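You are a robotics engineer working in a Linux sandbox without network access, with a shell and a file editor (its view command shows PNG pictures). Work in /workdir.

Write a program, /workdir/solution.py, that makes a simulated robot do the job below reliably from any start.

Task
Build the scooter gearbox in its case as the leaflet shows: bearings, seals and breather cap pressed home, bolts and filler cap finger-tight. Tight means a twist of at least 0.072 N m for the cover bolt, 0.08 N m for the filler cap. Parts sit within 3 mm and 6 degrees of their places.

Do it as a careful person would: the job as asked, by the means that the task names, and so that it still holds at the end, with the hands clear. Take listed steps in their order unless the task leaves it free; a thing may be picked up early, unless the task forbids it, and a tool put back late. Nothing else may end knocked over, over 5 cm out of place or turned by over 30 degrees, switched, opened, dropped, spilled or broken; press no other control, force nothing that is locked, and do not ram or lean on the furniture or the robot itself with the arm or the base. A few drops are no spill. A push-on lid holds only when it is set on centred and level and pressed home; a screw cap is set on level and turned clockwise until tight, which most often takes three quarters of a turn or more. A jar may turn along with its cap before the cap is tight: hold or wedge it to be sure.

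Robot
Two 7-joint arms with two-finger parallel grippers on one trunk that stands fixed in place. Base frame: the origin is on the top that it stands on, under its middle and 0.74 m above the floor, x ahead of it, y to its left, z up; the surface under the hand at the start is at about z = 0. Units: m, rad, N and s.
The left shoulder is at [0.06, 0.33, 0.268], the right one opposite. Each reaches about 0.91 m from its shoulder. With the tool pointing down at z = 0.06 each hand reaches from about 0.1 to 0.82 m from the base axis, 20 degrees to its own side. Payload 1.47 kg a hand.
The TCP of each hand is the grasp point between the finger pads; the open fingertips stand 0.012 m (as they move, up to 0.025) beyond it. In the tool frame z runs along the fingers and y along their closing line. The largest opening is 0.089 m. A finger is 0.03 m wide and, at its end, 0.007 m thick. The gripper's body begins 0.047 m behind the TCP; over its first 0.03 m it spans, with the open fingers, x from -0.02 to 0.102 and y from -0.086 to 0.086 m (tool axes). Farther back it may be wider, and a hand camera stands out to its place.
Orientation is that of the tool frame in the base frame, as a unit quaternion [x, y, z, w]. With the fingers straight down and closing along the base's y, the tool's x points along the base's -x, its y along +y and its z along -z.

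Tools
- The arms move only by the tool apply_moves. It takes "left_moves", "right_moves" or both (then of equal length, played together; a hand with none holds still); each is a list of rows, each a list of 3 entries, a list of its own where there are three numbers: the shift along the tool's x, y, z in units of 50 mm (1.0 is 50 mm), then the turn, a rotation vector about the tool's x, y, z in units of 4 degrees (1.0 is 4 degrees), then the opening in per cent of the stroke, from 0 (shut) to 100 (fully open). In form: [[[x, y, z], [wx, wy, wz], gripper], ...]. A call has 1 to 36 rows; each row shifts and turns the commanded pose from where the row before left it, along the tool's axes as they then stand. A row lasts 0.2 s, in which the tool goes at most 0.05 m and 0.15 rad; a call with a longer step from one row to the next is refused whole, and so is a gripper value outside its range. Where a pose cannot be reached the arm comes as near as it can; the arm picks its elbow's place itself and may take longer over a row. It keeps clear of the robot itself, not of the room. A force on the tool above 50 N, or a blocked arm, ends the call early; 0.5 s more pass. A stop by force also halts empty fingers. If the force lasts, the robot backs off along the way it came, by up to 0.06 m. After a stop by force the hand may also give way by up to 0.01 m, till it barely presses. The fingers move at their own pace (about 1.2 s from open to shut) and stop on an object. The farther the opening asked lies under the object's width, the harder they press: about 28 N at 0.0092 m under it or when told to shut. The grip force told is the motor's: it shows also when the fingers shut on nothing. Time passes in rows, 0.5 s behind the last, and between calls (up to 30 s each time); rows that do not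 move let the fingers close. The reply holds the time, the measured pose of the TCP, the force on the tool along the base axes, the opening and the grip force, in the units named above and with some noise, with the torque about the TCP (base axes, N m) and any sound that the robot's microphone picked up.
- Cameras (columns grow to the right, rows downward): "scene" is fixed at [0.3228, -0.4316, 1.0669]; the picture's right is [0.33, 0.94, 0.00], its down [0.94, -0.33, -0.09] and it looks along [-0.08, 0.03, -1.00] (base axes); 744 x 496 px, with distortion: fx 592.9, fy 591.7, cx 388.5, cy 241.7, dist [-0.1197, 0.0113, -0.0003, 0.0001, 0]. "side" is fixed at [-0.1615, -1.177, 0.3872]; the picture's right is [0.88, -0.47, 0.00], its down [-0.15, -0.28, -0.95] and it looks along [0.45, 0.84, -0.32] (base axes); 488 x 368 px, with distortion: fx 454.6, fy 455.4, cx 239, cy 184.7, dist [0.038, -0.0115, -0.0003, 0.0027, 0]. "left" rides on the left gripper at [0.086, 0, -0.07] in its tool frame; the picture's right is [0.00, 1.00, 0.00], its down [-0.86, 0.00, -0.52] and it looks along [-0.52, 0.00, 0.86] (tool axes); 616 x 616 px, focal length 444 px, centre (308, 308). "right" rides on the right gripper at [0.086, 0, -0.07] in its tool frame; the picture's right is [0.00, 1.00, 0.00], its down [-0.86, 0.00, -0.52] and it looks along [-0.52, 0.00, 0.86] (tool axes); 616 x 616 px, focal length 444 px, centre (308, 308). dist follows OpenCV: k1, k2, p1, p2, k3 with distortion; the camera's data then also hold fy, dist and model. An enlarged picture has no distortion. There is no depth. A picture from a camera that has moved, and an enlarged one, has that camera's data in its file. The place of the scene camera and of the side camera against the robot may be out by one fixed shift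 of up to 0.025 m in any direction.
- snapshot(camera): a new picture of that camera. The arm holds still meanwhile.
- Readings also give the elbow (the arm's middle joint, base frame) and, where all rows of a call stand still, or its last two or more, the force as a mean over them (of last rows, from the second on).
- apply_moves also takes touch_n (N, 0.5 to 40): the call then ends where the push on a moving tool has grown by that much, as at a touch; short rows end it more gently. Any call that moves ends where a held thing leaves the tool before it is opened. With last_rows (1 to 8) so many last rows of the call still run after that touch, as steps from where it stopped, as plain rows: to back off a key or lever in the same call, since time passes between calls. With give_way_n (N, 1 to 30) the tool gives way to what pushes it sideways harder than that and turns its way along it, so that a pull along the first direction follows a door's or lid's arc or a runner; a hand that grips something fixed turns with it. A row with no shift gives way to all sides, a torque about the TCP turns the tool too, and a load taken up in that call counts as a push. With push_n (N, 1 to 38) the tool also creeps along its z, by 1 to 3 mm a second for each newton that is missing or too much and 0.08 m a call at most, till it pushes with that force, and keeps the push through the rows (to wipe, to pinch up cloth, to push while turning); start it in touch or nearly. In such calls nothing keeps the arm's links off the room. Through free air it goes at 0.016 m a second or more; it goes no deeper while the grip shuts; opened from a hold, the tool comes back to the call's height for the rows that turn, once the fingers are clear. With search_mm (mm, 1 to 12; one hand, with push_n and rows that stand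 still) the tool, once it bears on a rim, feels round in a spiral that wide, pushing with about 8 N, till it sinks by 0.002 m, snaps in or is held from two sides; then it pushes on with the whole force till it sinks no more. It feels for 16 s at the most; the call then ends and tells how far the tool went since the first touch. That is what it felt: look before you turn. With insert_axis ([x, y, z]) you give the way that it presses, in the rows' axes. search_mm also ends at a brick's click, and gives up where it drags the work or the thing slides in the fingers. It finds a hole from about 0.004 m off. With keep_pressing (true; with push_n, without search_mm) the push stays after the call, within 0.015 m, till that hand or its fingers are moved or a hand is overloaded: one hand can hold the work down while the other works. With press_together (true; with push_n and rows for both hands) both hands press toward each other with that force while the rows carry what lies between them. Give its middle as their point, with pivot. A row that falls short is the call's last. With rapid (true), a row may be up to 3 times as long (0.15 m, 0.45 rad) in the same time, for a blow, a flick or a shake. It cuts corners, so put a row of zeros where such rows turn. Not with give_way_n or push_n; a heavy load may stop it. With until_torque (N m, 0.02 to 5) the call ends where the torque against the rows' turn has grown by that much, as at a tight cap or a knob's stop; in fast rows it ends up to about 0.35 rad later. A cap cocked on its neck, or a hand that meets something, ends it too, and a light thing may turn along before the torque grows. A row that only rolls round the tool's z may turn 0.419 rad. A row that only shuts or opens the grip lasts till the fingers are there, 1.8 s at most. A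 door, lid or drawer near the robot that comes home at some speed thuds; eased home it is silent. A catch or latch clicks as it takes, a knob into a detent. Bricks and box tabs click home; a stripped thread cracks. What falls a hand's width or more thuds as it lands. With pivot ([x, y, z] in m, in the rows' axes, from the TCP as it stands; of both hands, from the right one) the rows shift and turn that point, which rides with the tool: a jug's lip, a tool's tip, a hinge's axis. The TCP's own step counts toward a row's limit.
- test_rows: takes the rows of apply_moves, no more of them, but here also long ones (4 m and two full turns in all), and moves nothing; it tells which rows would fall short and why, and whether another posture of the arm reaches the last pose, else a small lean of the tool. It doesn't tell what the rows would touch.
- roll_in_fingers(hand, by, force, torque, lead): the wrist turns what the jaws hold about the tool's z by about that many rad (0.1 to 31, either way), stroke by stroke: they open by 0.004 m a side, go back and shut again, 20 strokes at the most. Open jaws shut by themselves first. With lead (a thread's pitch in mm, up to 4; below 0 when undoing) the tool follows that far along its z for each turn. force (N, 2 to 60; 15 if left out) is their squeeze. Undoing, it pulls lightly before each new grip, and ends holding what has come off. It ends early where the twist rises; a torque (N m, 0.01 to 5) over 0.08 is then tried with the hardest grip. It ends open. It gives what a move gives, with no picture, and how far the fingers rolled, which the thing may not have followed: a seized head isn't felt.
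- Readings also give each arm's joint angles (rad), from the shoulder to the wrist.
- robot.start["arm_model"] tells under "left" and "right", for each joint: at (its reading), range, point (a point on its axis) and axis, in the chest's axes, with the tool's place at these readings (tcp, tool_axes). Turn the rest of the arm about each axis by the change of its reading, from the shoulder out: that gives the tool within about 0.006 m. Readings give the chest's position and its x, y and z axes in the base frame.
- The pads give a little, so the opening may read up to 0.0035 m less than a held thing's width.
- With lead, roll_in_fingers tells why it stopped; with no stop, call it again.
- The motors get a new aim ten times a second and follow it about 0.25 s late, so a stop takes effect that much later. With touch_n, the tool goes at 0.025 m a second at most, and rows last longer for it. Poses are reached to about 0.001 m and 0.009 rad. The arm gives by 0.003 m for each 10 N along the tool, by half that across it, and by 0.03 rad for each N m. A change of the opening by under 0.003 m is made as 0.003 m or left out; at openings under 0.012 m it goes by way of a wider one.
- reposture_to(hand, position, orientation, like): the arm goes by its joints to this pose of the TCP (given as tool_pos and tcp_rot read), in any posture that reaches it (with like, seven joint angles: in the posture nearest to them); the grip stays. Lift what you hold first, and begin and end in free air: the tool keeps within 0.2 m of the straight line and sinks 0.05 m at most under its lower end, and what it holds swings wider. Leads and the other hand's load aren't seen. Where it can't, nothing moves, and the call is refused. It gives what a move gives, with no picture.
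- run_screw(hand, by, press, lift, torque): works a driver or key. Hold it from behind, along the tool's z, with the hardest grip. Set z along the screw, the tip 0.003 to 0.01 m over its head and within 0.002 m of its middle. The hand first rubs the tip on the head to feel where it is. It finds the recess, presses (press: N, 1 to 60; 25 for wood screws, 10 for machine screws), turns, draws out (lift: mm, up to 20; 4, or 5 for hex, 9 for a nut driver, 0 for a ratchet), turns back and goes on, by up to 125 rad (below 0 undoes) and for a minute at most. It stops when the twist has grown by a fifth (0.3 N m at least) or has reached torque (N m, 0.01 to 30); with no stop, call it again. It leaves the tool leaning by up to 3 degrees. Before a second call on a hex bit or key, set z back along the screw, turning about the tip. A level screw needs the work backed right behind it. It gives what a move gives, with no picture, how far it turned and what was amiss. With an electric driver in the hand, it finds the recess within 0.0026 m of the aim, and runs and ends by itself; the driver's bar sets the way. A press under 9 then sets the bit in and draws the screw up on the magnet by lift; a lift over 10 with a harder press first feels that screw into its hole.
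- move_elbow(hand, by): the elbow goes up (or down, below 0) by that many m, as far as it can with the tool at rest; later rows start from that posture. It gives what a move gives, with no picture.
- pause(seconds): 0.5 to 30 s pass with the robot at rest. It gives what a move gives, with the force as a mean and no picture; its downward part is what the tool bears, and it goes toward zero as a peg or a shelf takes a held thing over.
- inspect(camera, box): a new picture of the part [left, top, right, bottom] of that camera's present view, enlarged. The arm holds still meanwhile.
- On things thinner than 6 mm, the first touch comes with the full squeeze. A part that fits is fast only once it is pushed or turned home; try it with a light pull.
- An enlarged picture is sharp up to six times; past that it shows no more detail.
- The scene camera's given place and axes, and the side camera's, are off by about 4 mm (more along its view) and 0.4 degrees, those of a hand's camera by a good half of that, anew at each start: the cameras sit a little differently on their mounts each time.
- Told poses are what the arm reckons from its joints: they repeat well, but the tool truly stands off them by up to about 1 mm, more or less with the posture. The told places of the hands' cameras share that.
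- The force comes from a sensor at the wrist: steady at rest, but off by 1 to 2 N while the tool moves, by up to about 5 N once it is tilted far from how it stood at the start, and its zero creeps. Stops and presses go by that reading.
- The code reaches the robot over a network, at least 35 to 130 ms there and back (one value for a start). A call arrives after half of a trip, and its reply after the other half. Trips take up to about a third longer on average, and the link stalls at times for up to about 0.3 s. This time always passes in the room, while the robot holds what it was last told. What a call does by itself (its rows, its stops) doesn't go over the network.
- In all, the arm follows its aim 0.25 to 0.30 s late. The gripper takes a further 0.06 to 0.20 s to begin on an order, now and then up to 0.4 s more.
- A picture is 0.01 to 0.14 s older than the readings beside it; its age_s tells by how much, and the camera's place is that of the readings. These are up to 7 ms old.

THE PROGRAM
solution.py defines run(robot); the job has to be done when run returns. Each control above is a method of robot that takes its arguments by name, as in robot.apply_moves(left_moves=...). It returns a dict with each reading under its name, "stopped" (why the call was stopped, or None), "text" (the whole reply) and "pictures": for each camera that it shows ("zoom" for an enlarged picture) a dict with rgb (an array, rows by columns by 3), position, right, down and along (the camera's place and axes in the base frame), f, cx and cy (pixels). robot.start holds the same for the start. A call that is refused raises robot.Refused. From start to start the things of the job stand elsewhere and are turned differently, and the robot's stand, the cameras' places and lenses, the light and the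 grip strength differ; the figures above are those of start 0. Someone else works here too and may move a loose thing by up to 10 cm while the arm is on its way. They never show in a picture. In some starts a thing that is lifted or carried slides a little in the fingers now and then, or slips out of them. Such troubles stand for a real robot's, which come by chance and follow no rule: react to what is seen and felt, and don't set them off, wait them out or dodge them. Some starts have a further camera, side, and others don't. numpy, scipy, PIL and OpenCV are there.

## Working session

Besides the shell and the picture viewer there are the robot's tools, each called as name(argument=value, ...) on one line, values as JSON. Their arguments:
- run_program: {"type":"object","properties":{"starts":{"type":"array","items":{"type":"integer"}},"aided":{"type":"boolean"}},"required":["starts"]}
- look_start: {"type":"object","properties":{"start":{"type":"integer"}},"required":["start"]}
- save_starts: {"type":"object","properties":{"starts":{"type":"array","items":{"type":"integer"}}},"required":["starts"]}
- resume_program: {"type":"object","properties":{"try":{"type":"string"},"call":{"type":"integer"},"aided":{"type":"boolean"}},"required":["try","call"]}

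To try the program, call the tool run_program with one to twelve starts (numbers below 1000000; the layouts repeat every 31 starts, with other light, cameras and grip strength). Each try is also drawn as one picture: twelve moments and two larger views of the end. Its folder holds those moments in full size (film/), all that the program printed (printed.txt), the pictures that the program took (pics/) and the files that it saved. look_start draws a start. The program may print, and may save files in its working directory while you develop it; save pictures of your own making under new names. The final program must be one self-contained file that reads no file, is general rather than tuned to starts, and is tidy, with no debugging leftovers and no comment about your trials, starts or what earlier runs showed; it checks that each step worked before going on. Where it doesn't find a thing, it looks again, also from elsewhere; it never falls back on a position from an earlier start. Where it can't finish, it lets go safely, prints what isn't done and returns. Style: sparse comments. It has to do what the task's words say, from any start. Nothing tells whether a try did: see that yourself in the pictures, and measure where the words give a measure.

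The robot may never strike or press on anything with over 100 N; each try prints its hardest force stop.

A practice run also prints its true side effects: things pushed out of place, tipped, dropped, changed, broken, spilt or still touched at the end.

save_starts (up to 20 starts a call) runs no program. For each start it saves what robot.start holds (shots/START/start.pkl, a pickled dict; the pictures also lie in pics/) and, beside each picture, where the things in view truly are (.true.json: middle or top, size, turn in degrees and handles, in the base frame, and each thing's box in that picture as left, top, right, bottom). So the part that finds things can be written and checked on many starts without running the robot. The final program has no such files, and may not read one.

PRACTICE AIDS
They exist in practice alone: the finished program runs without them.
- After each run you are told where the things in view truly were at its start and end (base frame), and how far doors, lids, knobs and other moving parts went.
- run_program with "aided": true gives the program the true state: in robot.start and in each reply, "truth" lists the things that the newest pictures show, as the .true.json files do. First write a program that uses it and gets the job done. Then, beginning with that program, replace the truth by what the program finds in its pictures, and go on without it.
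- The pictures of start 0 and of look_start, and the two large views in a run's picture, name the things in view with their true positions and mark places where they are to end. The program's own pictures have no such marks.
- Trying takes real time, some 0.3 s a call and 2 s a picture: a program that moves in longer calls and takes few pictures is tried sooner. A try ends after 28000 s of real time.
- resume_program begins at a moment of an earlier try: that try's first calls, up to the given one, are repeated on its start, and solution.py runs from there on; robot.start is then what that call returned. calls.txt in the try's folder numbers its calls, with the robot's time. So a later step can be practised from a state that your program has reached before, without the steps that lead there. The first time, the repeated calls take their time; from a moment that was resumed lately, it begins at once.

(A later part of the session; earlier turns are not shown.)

```bash
cd /workdir && cat src/c_vision.py
```

```text
# Vision

LENS = np.array([86.0, 0.0, -70.0])
LENS_AXES = np.array([[0, -0.8546, -0.5193], [1, 0, 0], [0, -0.5193, 0.8546]])
FOCAL, PIXELS = 444.0, 616


def sample(image, uv):
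    uv = uv.astype(np.float32)
    return cv2.remap(image, uv[..., 0], uv[..., 1], cv2.INTER_LINEAR, borderMode=cv2.BORDER_REPLICATE)


def gradients(image, blur):
    """Slopes of each colour channel as parts of the local brightness."""
    image = image.astype(np.float32)
    light = 8 * (cv2.GaussianBlur(image.mean(2), (0, 0), 3)[..., None] + 25)
    cv2.GaussianBlur(image, (0, 0), blur, dst=image)
    return cv2.Sobel(image, cv2.CV_32F, 1, 0) / light, cv2.Sobel(image, cv2.CV_32F, 0, 1) / light


def edge_directions(image, blur):
    """The doubled angle of the edge at each pixel, as a vector that is shorter where the edge is faint."""
    gx, gy = gradients(image, blur)
    xx, yy, xy = (np.einsum("ijk,ijk->ij", a, b) for a, b in ((gx, gx), (gy, gy), (gx, gy)))
    return np.dstack([xx - yy, 2 * xy]) / (np.hypot(xx - yy, 2 * xy)[..., None] + (0.0175 / blur) ** 2)


def doubled(normals):
    x, y = normals.T
    return np.c_[x * x - y * y, 2 * x * y]


class View:
    """A picture of the hand camera. The mount, shared by all views, corrects the camera's told place."""

    def __init__(self, picture, tool, mount):
        self.rgb = np.ascontiguousarray(picture["rgb"])
        axes = np.stack([picture[k] for k in ("right", "down", "along")], 1)
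        self.told = pose(1000 * np.asarray(picture["position"]), turn_of(axes))
        self.f = picture["f"]
        self.centre = np.array([picture["cx"], picture["cy"]]) - 0.5
        self.tool = tool
        self.mount = mount
        self.smooth = cv2.GaussianBlur(self.rgb, (0, 0), 0.7)

    @cached_property
    def slopes(self):
        return gradients(self.rgb, 1.0)

    @property
    def camera(self):
        return self.told @ self.mount

    def project(self, points):
        local = carry(inverse(self.camera), points)
        return self.centre + self.f * local[..., :2] / np.maximum(local[..., 2:], 1.0)

    def shows(self, uv, margin=3):
        return (uv > margin).all(-1) & (uv < np.array(self.rgb.shape[1::-1]) - 1 - margin).all(-1)

    def grain(self, point):
        """Size of a pixel at a point."""
        return carry(inverse(self.camera), point)[2] / self.f

    def foot(self, height):
        """Where the middle of the picture meets a level plane."""
        camera = self.camera
        ray = camera[:3, :3] @ np.r_[(np.array(self.rgb.shape[1::-1]) / 2 - self.centre) / self.f, 1]
        return camera[:3, 3] + ray * (height - camera[2, 3]) / ray[2]

    def sighted(self, edges, place):
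        """The edge points that can show in this picture: places, tangents and pixels."""
        if callable(edges):
            edges = edges(carry(inverse(place), self.camera[:3, 3]))
        points = carry(place, edges[:, :3])
        outward = edges[:, 3:5] @ place[:3, :2].T
        uv = self.project(points)
        sight = self.camera[:3, 3] - points
        facing = (outward * sight).sum(1) / np.linalg.norm(sight, axis=1)
        seen = self.shows(uv) & ((edges[:, 5] == 0) | (facing * edges[:, 5] > 0.08))
        tangents = np.c_[-edges[:, 4], edges[:, 3], ~edges[:, 3:5].any(1)] @ place[:3, :3].T
        return points[seen], tangents[seen], uv[seen]

    def across(self, points, tangents):
        """The normals of edges in the picture."""
        along = self.project(points + 0.1 * tangents) - self.project(points)
        return along[:, ::-1] * (1, -1) / np.linalg.norm(along, axis=1, keepdims=True)

    def colours(self, probe, place):
        uv = self.sighted(probe, place)[2]
        return sample(self.smooth, uv[None])[0] + 2.0 if len(uv) else np.zeros((0, 3))

    def tinted(self, kind, place):
        """How well the colours at a place suit a kind of part, from 0 to 1."""
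        around = self.colours(circle(kind.radius + 5, -kind.height / 2), place)
        light = np.median(around.mean(1)) if len(around) else self.smooth.mean()
        shares = []
        for tint, probe in kind.probes:
            colours = self.colours(probe, place)
            if len(colours) < 4:
                return 0.0
            a, b, spread_a, spread_b, darkest, brightest = TINTS[tint]
            off = (np.log(colours[:, :2] / colours[:, 1:]) - (a, b)) / (spread_a, spread_b)
            lit = colours.mean(1) / light
            shares.append(np.mean((lit > darkest) * (lit < brightest) / (1 + (off ** 2).sum(1) ** 3)))
        return float(np.prod(np.clip(np.array(shares) / 0.7, 0, 1)))

    def match(self, edges, place, reach):
        """For each edge point in sight: its place, its normal in the picture, how far off the nearest edge is."""
        points, tangents, uv = self.sighted(edges, place)
        if not len(points):
            return points, uv, np.zeros(0), np.zeros(0)
        normal = self.across(points, tangents)
        window = max(1.5, reach / self.grain(points.mean(0)))
        steps = np.arange(-np.ceil(window + 1), np.ceil(window + 1) + 0.1, 0.5)
        probes = uv[:, None] + steps[:, None] * normal[:, None]
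        gx, gy = (sample(slope, probes) for slope in self.slopes)
        nx, ny = normal.T[:, :, None, None]
        across = np.linalg.norm(gx * nx + gy * ny, axis=2)
        askew = np.linalg.norm(gy * nx - gx * ny, axis=2)
        before, here, after = across[:, :-2], across[:, 1:-1], across[:, 2:]
        peak = (here > before) & (here >= after) & (here > 0.012) & (here > 2 * askew[:, 1:-1])
        merit = peak * np.sqrt(here) * np.exp(-(steps[1:-1] / window) ** 2)
        pick = np.arange(len(points)), merit.argmax(1)
        a, b, c = before[pick], here[pick], after[pick]
        offset = steps[1:-1][pick[1]] + 0.25 * (a - c) / np.minimum(a - 2 * b + c, -1e-9)
        found = merit[pick] > 0
        return points, normal, np.where(found, offset, 0), found * b / (b + 0.02)


class Plan:
    """A view redrawn on the xy plane of a frame, with the directions of its edges."""

    def __init__(self, view, frame, half, step):
        self.frame, self.step = frame, step
        self.middle = int(half / step)
        corner = inverse(view.camera) @ self.frame_at((0, 0))
        lens = np.array([(view.f, 0, view.centre[0]), (0, view.f, view.centre[1]), (0, 0, 1)])
        warp = partial(cv2.warpPerspective, M=lens @ corner[:3, (0, 1, 3)] * (step, step, 1),
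                       dsize=(2 * self.middle + 1,) * 2, flags=cv2.WARP_INVERSE_MAP | cv2.INTER_LINEAR)
        self.valid = warp(np.pad(np.ones(np.subtract(view.rgb.shape[:2], 8), np.uint8), 4))
        coarse = step / view.grain(frame[:3, 3])
        source = cv2.GaussianBlur(view.rgb, (0, 0), coarse / 2) if coarse > 1.3 else view.rgb
        self.directions = edge_directions(warp(source, borderMode=cv2.BORDER_REPLICATE), 0.7) * self.valid[..., None]

    def response(self, edges):
        """How well the edges fit, from 0 to 1, with their origin at each cell."""
        cells = edges[:, :2] / self.step
        half = int(abs(cells).max()) + 2
        kernel = np.zeros((2 * half + 1, 2 * half + 1, 2), np.float32)
        column, row = (np.round(cells).astype(int) + half).T
        np.add.at(kernel, (row, column), doubled(edges[:, 3:5]) / len(edges))
        return sum(cv2.filter2D(self.directions[..., i].copy(), -1, kernel[..., i].copy(), borderType=cv2.BORDER_CONSTANT)
                   for i in (0, 1))

    def agreement(self, edges):
        """How well edges given in the plan's frame fit, from 0 to 1."""
        column, row = np.clip(np.round(edges[:, :2] / self.step).astype(int) + self.middle, 0, 2 * self.middle).T
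        fits = self.directions[row, column] * doubled(edges[:, 3:5])
        return float(fits.sum() / max(self.valid[row, column].sum(), 0.6 * len(edges)))

    def peaks(self, score, least, apart, count):
        tops = (score > least) & (score == ndimage.maximum_filter(score, 2 * int(apart / self.step) + 1))
        cells = np.argwhere(tops)[np.argsort(-score[tops])[:count]]
        return [(float(score[tuple(cell)]), tuple(cell)) for cell in cells]

    def frame_at(self, cell):
        return self.frame @ level((cell[1] - self.middle) * self.step, (cell[0] - self.middle) * self.step, 0)


def best_turn(view, edges, place, period):
    """Turns a pose about its axis to where the edges fit best; gives how well they do, and the pose."""
    count = int(period * np.linalg.norm(edges[:, :2], axis=1).max()) + 3
    places = [place @ level(0, 0, 0, period * i / count) for i in range(count)]
    return max(((float(np.mean([0, *view.match(edges, turned, 0.7)[3]])), turned) for turned in places),
               key=lambda entry: entry[0])


def search_round(view, kind, centre, half):
    """Likely poses of a round part whose top lies on the xy plane of the frame centre."""
    step = max(0.7 * view.grain(centre[:3, 3]), half / 350, kind.detail)
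    heights = np.unique(kind.rims[:, 2])
    plans = [Plan(view, centre @ level(0, 0, z), half + kind.radius, step) for z in heights]
    scores = np.mean([plan.response(kind.rims[kind.rims[:, 2] == z]) for plan, z in zip(plans, heights)], 0)
    return [(score, plans[-1].frame_at(cell)) for score, cell in plans[-1].peaks(scores, 0.3, min(half / 10, 4), 80)]


def search_flange(view, kind, centre, half):
    """Likely poses of the case, gasket or cover, from pairs of holes."""
    plan = Plan(view, centre, half + kind.radius, 0.7)
    lugs = np.max([plan.response(circle(radius, 0)) for radius in (4.2, 6.1)], 0) + plan.response(circle(LUG, 0))
    found = [(cell[1] - plan.middle + 1j * (cell[0] - plan.middle)) * plan.step for _, cell in plan.peaks(lugs, 0.7, 8, 20)]
    holes = [complex(*hole) for hole in BOLT_HOLES + DOWEL_HOLES]
    guesses = []
    for (p, q), (a, b) in product(combinations(found, 2), permutations(holes, 2)):
        if abs(abs(q - p) / abs(b - a) - 1) < 0.04:
            yaw = np.angle((q - p) / (b - a))
            origin = (p + q - (a + b) * np.exp(1j * yaw)) / 2
            guesses.append(centre @ level(origin.real, origin.imag, 0, yaw))
    guesses.sort(key=lambda guess: -plan.agreement(moved(kind.rims, inverse(centre) @ guess)))
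    fitted = [fit([view], kind.edges, guess, (3, 3, 4, 0.01, 0.01, 0.03), (3, 1.5)) for guess in guesses[:2]]
    return [(share, place) for place, share in fitted]


def search(view, kind, centre=None, half=190):
    """The poses at which a part shows in a view, by shape and tint, with scores from 0 to 1, the best first."""
    centre = level(*view.foot(kind.top)) if centre is None else centre
    guesses = (search_flange if kind.period > np.pi else search_round)(view, kind, centre, half)
    if 30 * DEG < kind.period < np.pi:
        guesses = [best_turn(view, kind.edges, place, kind.period) for _, place in guesses if view.tinted(kind, place) > 0.4]
    scored = [(score * view.tinted(kind, place), place) for score, place in guesses]
    return sorted((entry for entry in scored if entry[0] > 0.3), key=lambda entry: -entry[0])


def cast(view, edges, place, frame):
    """A thing's edges as they show on the xy plane of a frame."""
    points, tangents, _ = view.sighted(edges, place)
    eye = carry(inverse(frame), view.camera[:3, 3])
    rays = carry(inverse(frame), [points, points + 0.1 * tangents]) - eye
    here, there = eye - rays * eye[2] / rays[..., 2:]
    along = (there - here)[:, :2] / np.linalg.norm(there - here, axis=1, keepdims=True)
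    return np.c_[here, along[:, 1], -along[:, 0]]


def search_fallen(view, kind, centre, half):
    """Likely poses of a part of any attitude whose middle lies about on the xy plane of the frame centre."""
    size = np.hypot(kind.radius, kind.height / 2)
    plan = Plan(view, centre, half + size, max(size / 20, 0.8 * view.grain(centre[:3, 3])))
    found = []
    for tilt in np.arange(0, kind.topple + 1, 15) * DEG:
        for bearing in np.linspace(0, 2 * np.pi, int(min(40, 4 * kind.height + 8) * np.sin(tilt)) + 1, endpoint=False):
            attitude = level(0, 0, 0, bearing) @ pose(turn=(0, tilt, 0)) @ pose((0, 0, kind.height / 2))
            edges = cast(view, kind.edges, centre @ attitude, centre)
            if len(edges) > 20:
                peaks = plan.peaks(plan.response(edges), 0.3, size / 2, 4)
                found += [(score, plan.frame_at(cell) @ attitude) for score, cell in peaks]
    return sorted(((score * view.tinted(kind, place), place) for score, place in found), key=lambda entry: -entry[0])


def measure(view, kind, centre, half, spread):
    """The pose of a part that is expected near centre, by shape alone, and the share of its edges that show."""
    guesses = [place for _, place in (search_flange if kind.period > np.pi else search_round)(view, kind, centre, half)[:4]]
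    if 0 < kind.period < np.pi:
        guesses = [best_turn(view, kind.edges, place, kind.period)[1] for place in guesses]
    return max((fit([view], kind.edges, guess, spread) for guess in guesses + [centre]), key=lambda entry: entry[1])


def search_about(view, kind, place, pivot, spread):
    """Likely poses of a part that has shifted along and turned about the axes of a pivot by up to about spread."""
    points, tangents, _ = view.sighted(kind.edges, place)
    few = slice(None, None, len(points) // 250 + 1)
    expected = doubled(view.across(points[few], tangents[few]))
    arms = carry(inverse(pivot), points[few])
    random = np.random.default_rng(0)
    best = np.zeros((12, 6))
    for scale, blur in ((1, 1), (0.4, 0.8), (0.2, 0.55), (0.08, 0.35)):
        field = edge_directions(view.rgb, max(0.8, blur * max(0.35, kind.radius / 70) / view.grain(place[:3, 3])))
        changes = best[:, None] + scale * np.asarray(spread) * random.normal(size=(len(best), 400, 6))
        changes[:, 0] = best
        scores = []
        for family in changes:
            shifted = arms @ Rotation.from_rotvec(family[:, 3:]).as_matrix().mT + family[:, None, :3]
            uv = view.project(carry(pivot, shifted))
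            fits = (sample(field, uv) * expected).sum(2) * view.shows(uv)
            scores.append(fits.mean(1) - 0.003 * ((family / spread) ** 2).sum(1))
        best = changes[np.arange(len(best)), np.argmax(scores, 1)]
    order = np.argsort(-np.max(scores, 1))
    return [pivot @ pose(change[:3], change[3:]) @ inverse(pivot) @ place for change in best[order[:5]]]


def fit(views, edges, start, spread, reaches=(1.0, 0.5, 0.25), mount_spread=None):
    """Moves a thing's edges onto those in the views; gives its pose and the share of edges that were found.

    spread tells how far the pose may be from start: along, then about, the thing's own axes.
    With mount_spread the camera's mount is fitted as well; its turns are about the tool's axes.
    """
    spreads = np.r_[spread, mount_spread if mount_spread is not None else []]
    mount = views[0].mount
    first_mount = mount.copy()
    change = np.zeros(len(spreads))
    place = start
    for reach in np.repeat(reaches, 3):
        rows, targets, hits = [np.diag(1 / spreads)], [-change / spreads], []
        for view in views:
            points, normal, offset, weight = view.match(edges, place, reach)
            camera = view.camera
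            local = carry(inverse(camera), points)
            grain = local[:, 2] / view.f
            pull = np.c_[normal, -(normal * local[:, :2]).sum(1) / local[:, 2]]
            world = pull @ camera[:3, :3].T
            slope = np.c_[world @ start[:3, :3], np.cross(points - place[:3, 3], world) @ start[:3, :3]]
            if mount_spread is not None:
                slope = np.c_[slope, -pull, -np.cross(local, pull) @ LENS_AXES.T]
            miss = offset * grain
            noise = np.maximum(0.06, 0.5 * grain)
            trust = np.sqrt(weight / (1 + (miss / np.maximum(0.5 * reach, 0.6 * grain)) ** 2) ** 2) / noise
            rows.append(slope * trust[:, None])
            targets.append(miss * trust)
            hits.append((weight > 0) & (abs(miss) < np.maximum(0.15, 0.9 * grain)))
        change += np.linalg.lstsq(np.vstack(rows), np.concatenate(targets), rcond=None)[0]
        place = start @ pose(change[:3], change[3:6])
        if mount_spread is not None:
            mount[:] = first_mount @ pose(change[6:9], change[9:] @ LENS_AXES)
    hits = np.concatenate(hits)
    return place, float(hits.sum() / max(len(hits), 20))
```

```bash
cd /workdir && cat src/d_hand.py
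```

```text
# The arm

STROKE = 88.8
SHOULDER = np.array([60.0, -330.0, 268.0])
FLIPPING_PLACE = upright(260, -430, 250, 90 * DEG)
FLIPPED_REACH = 540.0
GIVE = np.array([0.14, 0.14, 0.3])  # mm for each N


def tip_reach(opening):
    """How far the fingertips stand beyond the TCP."""
    return float(np.interp(opening, (0, 13, 27, 40, 53, 71, 89), (24.2, 24.8, 24.8, 24.0, 22.5, 18.2, 12.1)))


def bearing_of(point):
    return np.arctan2(point[1] - SHOULDER[1], point[0] - SHOULDER[0])


def cramped(point):
    """Whether the elbow would have to fold past its end for the TCP to reach a point, unless the wrist is flipped."""
    return bool(np.hypot(distance(point, SHOULDER) - 76, point[2] + 247 - SHOULDER[2]) < 146)


def wrist_angle(tool, flipped):
    return wrap(bearing_of(tool[:3, 3]) + (0.75 if flipped else np.pi) - yaw_of(tool))


def off_the_base(tool, least=215):
    """A pose moved out from the arm's base so far that the hand can turn freely."""
    out = tool[:2, 3] - SHOULDER[:2]
    return pose((*out * max(least / np.linalg.norm(out) - 1, 0), 0)) @ tool


def at_height(tool, height):
    return pose((0, 0, height - tool[2, 3])) @ tool


def between(start, end, step):
    """Poses along a straight line, one for each row."""
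    shift, turn = end[:3, 3] - start[:3, 3], turn_of(inverse(start) @ end)
    count = int(max(np.linalg.norm(shift) / step, np.linalg.norm(turn) / 0.14)) + 1
    return [pose(shift * i / count) @ start @ pose(turn=turn * i / count) for i in range(1, count + 1)]


class Arm:
    def __init__(self, start, side):
        self.model = model = start["arm_model"][side]
        self.chest = pose(1000 * np.asarray(start["chest position"]))
        self.tool = pose(1000 * np.asarray(model["tcp"]), turn_of(np.transpose(model["tool_axes"])))
        self.limits = np.transpose(model["range"])[:, :6] + [[0.05], [-0.05]]

    def forward(self, joints):
        chain = self.chest
        for at, point, axis, angle in zip(self.model["at"], self.model["point"], self.model["axis"], joints):
            pivot = 1000 * np.asarray(point)
            chain = chain @ pose(pivot, np.asarray(axis) * (angle - at)) @ pose(-pivot)
        return chain @ self.tool

    def posture(self, tool, flipped):
        """Joint angles for a tool pose, with the elbow up."""
        seed = np.array([0.8, -0.5, -0.6, 2.5, 2.7, -1] if flipped else [0, -0.5, 0, 2.5, 0, 1])
        seed[0] += bearing_of(tool[:3, 3])

        def misfit(joints):
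            error = inverse(tool) @ self.forward([*joints, 0])
            return np.r_[error[:3, 3], 200 * (error[:3, 2] - (0, 0, 1)), (joints - seed) * (0.3, 0.3, 3, 0.3, 6, 0.3)]

        joints = least_squares(misfit, seed, bounds=self.limits, ftol=1e-3).x
        return np.r_[joints, yaw_of(inverse(self.forward([*joints, 0])) @ tool)]


class Hand:
    def __init__(self, robot, side):
        self.robot, self.side = robot, side
        self.reply = robot.start
        self.asked = STROKE
        self.arm = Arm(robot.start, side) if 'arm_model' in robot.start else dev_arm(side)
        self.mount = np.eye(4)
        self.lens = None
        self.aim = self.pose
        self.holds = 0.0
        self.snapped = False

    def reading(self, name):
        return np.asarray(self.reply[f"{self.side}_{name}"], float)

    @property
    def pose(self):
        return pose(1000 * self.reading("tool_pos"), Rotation.from_quat(self.reading("tcp_rot")).as_rotvec())

    @property
    def xyz(self):
        return self.pose[:3, 3]

    @property
    def opening(self):
        return 1000 * float(self.reading("opening"))

    @property
    def tips(self):
        """Height of the fingertips."""
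        return self.xyz[2] - tip_reach(self.opening)

    @property
    def force(self):
        return self.reading("force")

    @property
    def twist(self):
        return float(self.reading("torque")[2])

    @property
    def flipped(self):
        return bool(abs(self.reading("joint angles")[4]) > np.pi / 2)

    def use(self, control, **arguments):
        """Calls a control; gives the reason if it was stopped."""
        self.reply = getattr(self.robot, control)(**arguments)
        self.snapped |= any(line.startswith("heard") and "snap" in line for line in self.reply["text"].splitlines())
        if self.opening < self.holds - 4:
            self.aim, self.holds = self.pose, 0.0
            raise Trouble("the part slipped out of the fingers")
        return self.reply["stopped"]

    def follow(self, path, **options):
        """Takes the commanded pose through a list of poses, one for each row."""
        grip = float(np.clip(100 * self.asked / STROKE, 0, 100))
        for first in range(0, len(path), 36):
            poses = [self.aim] + list(path[first:first + 36])
            steps = [inverse(a) @ b for a, b in zip(poses, poses[1:])]
            rows = [[list(np.round(step[:3, 3] / 50, 6)), list(np.round(turn_of(step) / (4 * DEG), 6)), grip]
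                    for step in steps]
            stopped = self.use("apply_moves", **{f"{self.side}_moves": rows}, **options)
            self.aim = poses[-1]
            if stopped or "push_n" in options:
                self.aim = min(poses, key=lambda p: np.linalg.norm(p[:3, 3] - self.xyz)
                               + 50 * np.linalg.norm(turn_of(inverse(p) @ self.pose))).copy()
                self.aim[2, 3] = self.xyz[2] - GIVE[2] * self.force[2] * ("push_n" in options)
            error = inverse(self.aim) @ self.pose
            dbg("err", self.xyz - self.aim[:3, 3], self.aim[:3, :3] @ turn_of(error) / DEG)
            if np.linalg.norm(self.force) < 3 and np.linalg.norm([*error[:3, 3], *(100 * turn_of(error))]) > 2.5:
                self.aim = self.pose
            if stopped:
                return stopped
        return None

    def stay(self, rows, **options):
        return self.follow([self.aim] * rows, **options)

    def line(self, target, step=40.0, rest=0, **options):
        return self.follow(between(self.aim, target, step) + [target] * rest, **options)

    def through(self, corners):
        legs = [leg for leg in zip([self.aim] + corners, corners) if not np.allclose(*leg, atol=1e-3)]
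        return self.follow([tool for leg in legs for tool in between(*leg, 45)] + corners[-1:])

    def arc(self, target, least):
        """Poses that lead round the arm's base to over a target, turning the way that the wrist allows."""
        first, last = off_the_base(self.aim, least), off_the_base(target, least)
        swing = wrap(bearing_of(last[:3, 3]) - bearing_of(first[:3, 3]))
        wrist = self.reading("joint angles")[6]
        turn = swing + wrist - wrap(wrist + swing - yaw_of(last) + yaw_of(first))
        lean = turn_of(inverse(level(0, 0, 0, turn) @ first) @ last)
        radii = [distance(tool[:3, 3], SHOULDER) for tool in (first, last)]
        length = np.hypot(max(radii) * swing, radii[1] - radii[0])
        corners = []
        for share in np.linspace(0, 1, int(max(length / 42, abs(turn) / 0.13)) + 2):
            corner = level(0, 0, 0, share * turn) @ first @ pose(turn=share * lean)
            spoke = level(*SHOULDER, bearing_of(first[:3, 3]) + share * swing)
            corner[:3, 3] = carry(spoke, (np.interp(share, (0, 1), radii), 0, 0))
            corners.append(corner)
        return [self.aim, *corners, target]

    def shift(self, x=0.0, y=0.0, z=0.0, **options):
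        return self.line(pose((x, y, z)) @ self.aim, **options)

    def rise_to(self, height, **options):
        if self.aim[2, 3] < height - 1:
            return self.shift(z=height - self.aim[2, 3], **options)
        return None

    def grip(self, opening):
        self.asked, self.holds = opening, 0.0
        self.stay(2)

    def roll(self, by, lead):
        """Screws clockwise, stroke by stroke; gives how far, and whether the twist rose."""
        self.holds = 0.0
        stopped = self.use("roll_in_fingers", hand=self.side, by=by, force=15, torque=0.1, lead=lead)
        self.aim, self.asked = self.pose, self.opening
        return float(self.reply["fingers rolled"]), bool(stopped)

    def bear_down(self, force):
        """Builds up a straight push, cancelling the side force that the arm's give brings."""
        for _ in range(8):
            wanting = force - self.force[2]
            if wanting < 1.5 or self.shift(*GIVE * (*self.force[:2], -min(wanting + 1, 13)), step=1.5):
                break

    def ease(self):
        """Takes the strain off the tool without moving it."""
        if np.linalg.norm(self.aim[:3, 3] - self.xyz) > 1.2:
            self.line(pose(self.xyz - self.aim[:3, 3]) @ self.aim, step=3)

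    def swing(self, target, flipped):
        """Goes through free air by the joints, in stages if the robot finds no way in one."""
        for stages in (1, 4, 8):
            try:
                way = np.linspace(self.reading("joint angles"), self.arm.posture(target, flipped), stages + 1)[1:]
                for tool, joints in zip([*map(self.arm.forward, way[:-1]), target], way):
                    stopped = self.use("reposture_to", hand=self.side, position=list(tool[:3, 3] / 1000),
                                       orientation=list(Rotation.from_matrix(tool[:3, :3]).as_quat()), like=list(joints))
                    self.aim = self.pose if stopped else tool
                    if stopped:
                        raise Trouble("the arm met something on its way")
                return
            except self.robot.Refused:
                continue
        self.line(target)

    def travel(self, target, flipped=False):
        if distance(self.xyz, SHOULDER) < 210:
            self.line(off_the_base(self.aim))
        if flipped != self.flipped:
            self.swing(FLIPPING_PLACE, self.flipped)
            self.swing(FLIPPING_PLACE, flipped)
        self.swing(off_the_base(target), flipped)
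        if distance(target[:3, 3], SHOULDER) < 215:
            self.line(target)

    def view(self, box=None):
        """Takes a picture. Once the lens's place on the hand is known, the picture is tied to the last reading."""
        if box is None:
            picture = self.robot.snapshot(camera=self.side)["pictures"][self.side]
        else:
            picture = self.robot.inspect(camera=self.side, box=[int(v) for v in box])["pictures"]["zoom"]
        view = View(picture, self.pose, self.mount)
        if self.lens is not None:
            view.told = self.pose @ self.lens
        return view

    def view_of(self, points, margin):
        """An enlarged picture that takes in the points and a margin round them."""
        local = (carry(inverse(self.pose), np.atleast_2d(points)) - LENS) @ LENS_AXES
        depth = np.maximum(local[:, 2:], 20)
        uv = PIXELS / 2 + FOCAL * local[:, :2] / depth
        low, high = (uv - FOCAL * margin / depth).min(0), (uv + FOCAL * margin / depth).max(0)
        size = int(np.clip((high - low).max(), PIXELS / 6 + 1, PIXELS))
        left, top = np.clip((low + high - size) / 2, 0, PIXELS - size).astype(int)
        return self.view((left, top, left + size, top + size))
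```

```bash
cd /workdir && cat src/e_bench.py
```

```text
# The table

KIT = {CASE: 1, COVER: 1, GASKET: 1, FINAL_GEAR: 1, COUNTERSHAFT: 1, LARGE_BEARING: 1, MEDIUM_BEARING: 1,
       SMALL_BEARING: 1, OUTPUT_SEAL: 1, INPUT_SEAL: 1, FILLER: 1, WASHER: 1, BOLT: 4, DOWEL: 2, BREATHER: 1,
       OUTPUT_SHAFT: 1, INPUT_SHAFT: 1}
OUTLOOKS = ((100, -680, 0), (255, -690, 0), (410, -670, 0), (410, -410, 15), (320, -420, 90), (400, -160, 110),
            (170, -150, 180))
TRAVEL_HEIGHT = 210.0


def outline(kind, place, top):
    """Discs (x, y, radius, top) that cover a thing."""
    discs = [(0, 0, kind.radius)]
    if kind.period > np.pi:
        discs = [(*centre, LUG) for centre in BOLT_HOLES + DOWEL_HOLES]
        discs += [(*centre, radius + WALL) for centre, radius in CAVITY]
    return np.array([(*carry(place, (x, y, 0))[:2], radius, top) for x, y, radius in discs])


def room(tool, opening, discs):
    """The narrowest gap between the gripper and the discs that reach up to it."""
    x, y = np.abs(carry(inverse(tool), np.c_[discs[:, :2], 0 * discs[:, 0]])[:, None, :2] - [(0, 0), (60, 0)]).T
    tips = tool[2, 3] - tip_reach(opening)
    half = opening / 2
    gaps = [np.hypot(np.maximum(x[part] - depth, 0), np.maximum(y[part] - width, 0)) - discs[:, 2]
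            + 2 * np.maximum(tips + height - discs[:, 3], 0)
            for part, depth, width, height in ((0, 15, half + 7, 0), (0, 11, half + 14, 8), (0, 20, half + 24, 38),
                                               (0, 20, half + 42, 48), (1, 42, 50, 68), (0, 45, 60, 95))]
    return float(np.min(gaps))


def leeway_of(kind, place, discs):
    """The narrowest gap between a part and the discs."""
    foot = min(carry(place, circle(kind.radius, z)[:, :3])[:, 2].min() for z in (0, -kind.height))
    aside = np.linalg.norm(discs[:, :2] - place[:2, 3], axis=1) - discs[:, 2] - kind.radius - kind.height * np.sin(tilt_of(place))
    return float(np.maximum(aside, foot - discs[:, 3]).min())


class Bench:
    """Keeps track of where the case and the loose parts are."""

    def __init__(self, hand):
        self.hand = hand
        self.case = None
        self.layer = (CASE, CASE.top)
        self.built_up = CASE.top
        self.wanted = dict(KIT)
        self.loose = []

    def go_over(self, tool, flipped=False):
        """Goes to a pose from above."""
        hand = self.hand
        turn = wrap(yaw_of(hand.pose) - yaw_of(tool))
        if distance(hand.xyz, tool[:3, 3]) > 40 or abs(turn) > 0.2 or flipped != hand.flipped:
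            hand.rise_to(TRAVEL_HEIGHT)
            hand.travel(at_height(tool, max(TRAVEL_HEIGHT, tool[2, 3])), flipped)
        else:
            hand.rise_to(tool[2, 3])
        hand.line(tool, rest=1)

    def carry_to(self, tool, flipped, kind, held):
        """Takes a held part to a pose, level and as low as is safe."""
        hand = self.hand
        if flipped != hand.flipped:
            return self.go_over(tool, flipped)
        way = hand.arc(tool, 215 if kind.radius < 50 else 260)
        discs = self.obstacles(max(way, key=lambda corner: corner[0, 3]))[:-1]
        for height in np.arange(max(tool[2, 3], hand.aim[2, 3]), 300, 8):
            way = [at_height(corner, height) for corner in way]
            if min(min(room(corner, hand.opening, discs), leeway_of(kind, corner @ held, discs)) for corner in way) > 14:
                break
        dbg("carry", height, height - tool[2, 3])
        if hand.through(way + [tool]):
            raise Trouble(f"the {kind.name} met something on its way")

    def overlook(self, x, y, yaw, kinds):
        """What shows from an outlook: the kind, score and pose of each part, and the point it was seen from."""
        tool = upright(0, 0, 0, yaw, -15 * DEG)
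        lens = np.array([x - 35 * np.cos(yaw), y - 35 * np.sin(yaw), 350])
        self.go_over(pose(lens - carry(tool, LENS)) @ tool)
        for left in (0, 226):
            view = self.hand.view((left, 0, left + 390, 390))
            for kind in kinds:
                for score, place in search(view, kind):
                    if score > 0.45 and place[1, 3] < 10:
                        if kind is WASHER:
                            place = best_turn(view, RAILS, place, np.pi)[1]
                        yield kind, score, level(*place[:2, 3], kind.top, yaw_of(place)), lens

    def behind_case(self, point, eye):
        sight = [eye + (point - eye) * (eye[2] - z) / (eye[2] - point[2]) for z in (point[2], max(point[2], 70))]
        return self.case is not None and beyond_cavity(carry(inverse(self.case), sight)).min() < WALL

    def taken(self, point, radius):
        """Whether a known thing lies at a point."""
        discs = np.vstack([outline(*thing, 0) for thing in self.loose] + [(0, 1e3, 0, 0)])
        return (np.linalg.norm(discs[:, :2] - point[:2], axis=1) < discs[:, 2] + min(radius, 20) - 3).any()

    def places(self, kind):
        return [place for other, place in self.loose if other is kind]

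    def forget(self, place):
        self.loose = [thing for thing in self.loose if thing[1] is not place]

    def survey(self, shift=0.0):
        """Finds all loose parts anew, the larger and clearer ones first."""
        self.loose = [thing for thing in self.loose if thing[0] is CASE]
        kinds = [kind for kind in KIT if len(self.places(kind)) < self.wanted[kind]]
        found = [entry for x, y, yaw in OUTLOOKS for entry in self.overlook(x + shift, y + shift, yaw * DEG, kinds)]
        for kind, _, place, eye in sorted(found, key=lambda entry: (kinds.index(entry[0]), -entry[1])):
            point = place[:3, 3]
            if (len(self.places(kind)) < self.wanted[kind] and not self.behind_case(point, eye)
                    and not self.taken(point, kind.radius)):
                self.loose.append((kind, place))
                if kind is CASE:
                    self.case = place
        dbg("missing", [(kind.name, self.wanted[kind] - len(self.places(kind))) for kind in KIT if len(self.places(kind)) < self.wanted[kind]])

    def calibrate(self):
        """Finds the camera's true place on the hand by turning the wrist over the case."""
        hand, (x, y, _) = self.hand, self.where(CASE)[:3, 3]
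        hand.mount[:] = np.eye(4)
        yaws = bearing_of((x, y)) + np.array([45, 135, 225, 315]) * DEG
        self.go_over(upright(x, y, 235, yaws[0]))
        views = []
        for height, yaw in zip([235] * 4 + [130] * 4, [*yaws, *yaws[::-1]]):
            hand.line(upright(x, y, height, yaw), rest=1)
            views.append(hand.view())
        places = [place for view in views[:4] for _, place in search(view, CASE, level(x, y, CASE.top), 30)[:1]]
        if len(places) < 4:
            raise Trouble("the case does not show from all sides")
        case = level(*np.mean(places, 0)[:2, 3], CASE.top, yaw_of(places[0]))
        offsets = [(case - place)[:3, 3] @ view.camera[:3, :3] for view, place in zip(views, places)]
        hand.mount[:] = hand.mount @ pose(np.mean(offsets, 0))
        for count, reaches in ((4, (3, 2, 1, 0.5)), (8, (1.5, 1, 0.6))):
            case, share = fit(views[:count], CASE.edges, case, (5, 5, 0.01, 0.005, 0.005, 0.03), reaches,
                              (3, 3, 5, 0.01, 0.01, 1e-6))
        dbg("calibrated", share, hand.mount[:3, 3], turn_of(hand.mount) / DEG)
        if share < 0.6:
            raise Trouble("the views of the case disagree")
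        self.case = case
        lens = np.mean([inverse(view.tool) @ view.told for view in views], 0)
        hand.lens = pose(lens[:3, 3], turn_of(lens))

    def where(self, kind):
        """The last known pose of the nearest loose part of a kind; looks round again if there is none."""
        for shift in (0, 50, -50):
            if self.places(kind):
                break
            self.survey(shift)
        if not self.places(kind):
            raise GiveUp(f"the {kind.name} is nowhere to be seen")
        return min(self.places(kind), key=lambda place: distance(place[:3, 3], SHOULDER))

    def obstacles(self, apart_from):
        """Discs for all that stands round a place; the leaflet is taken to stand close behind the parts."""
        discs = [outline(kind, place, kind.top) for kind, place in self.loose if place is not apart_from]
        discs += [[(*carry(self.case, (*centre, 0))[:2], 9, self.built_up) for centre in (INPUT, OUTPUT)]]
        back = max(apart_from[0, 3] + 40, self.case[0, 3] + 235)
        discs += [[(back + 1000 + 0.3 * z, apart_from[1, 3], 1000, z + 20) for z in range(0, 200, 20)]]
        return np.vstack(discs + [(*SHOULDER[:2], 70, 300)])
```

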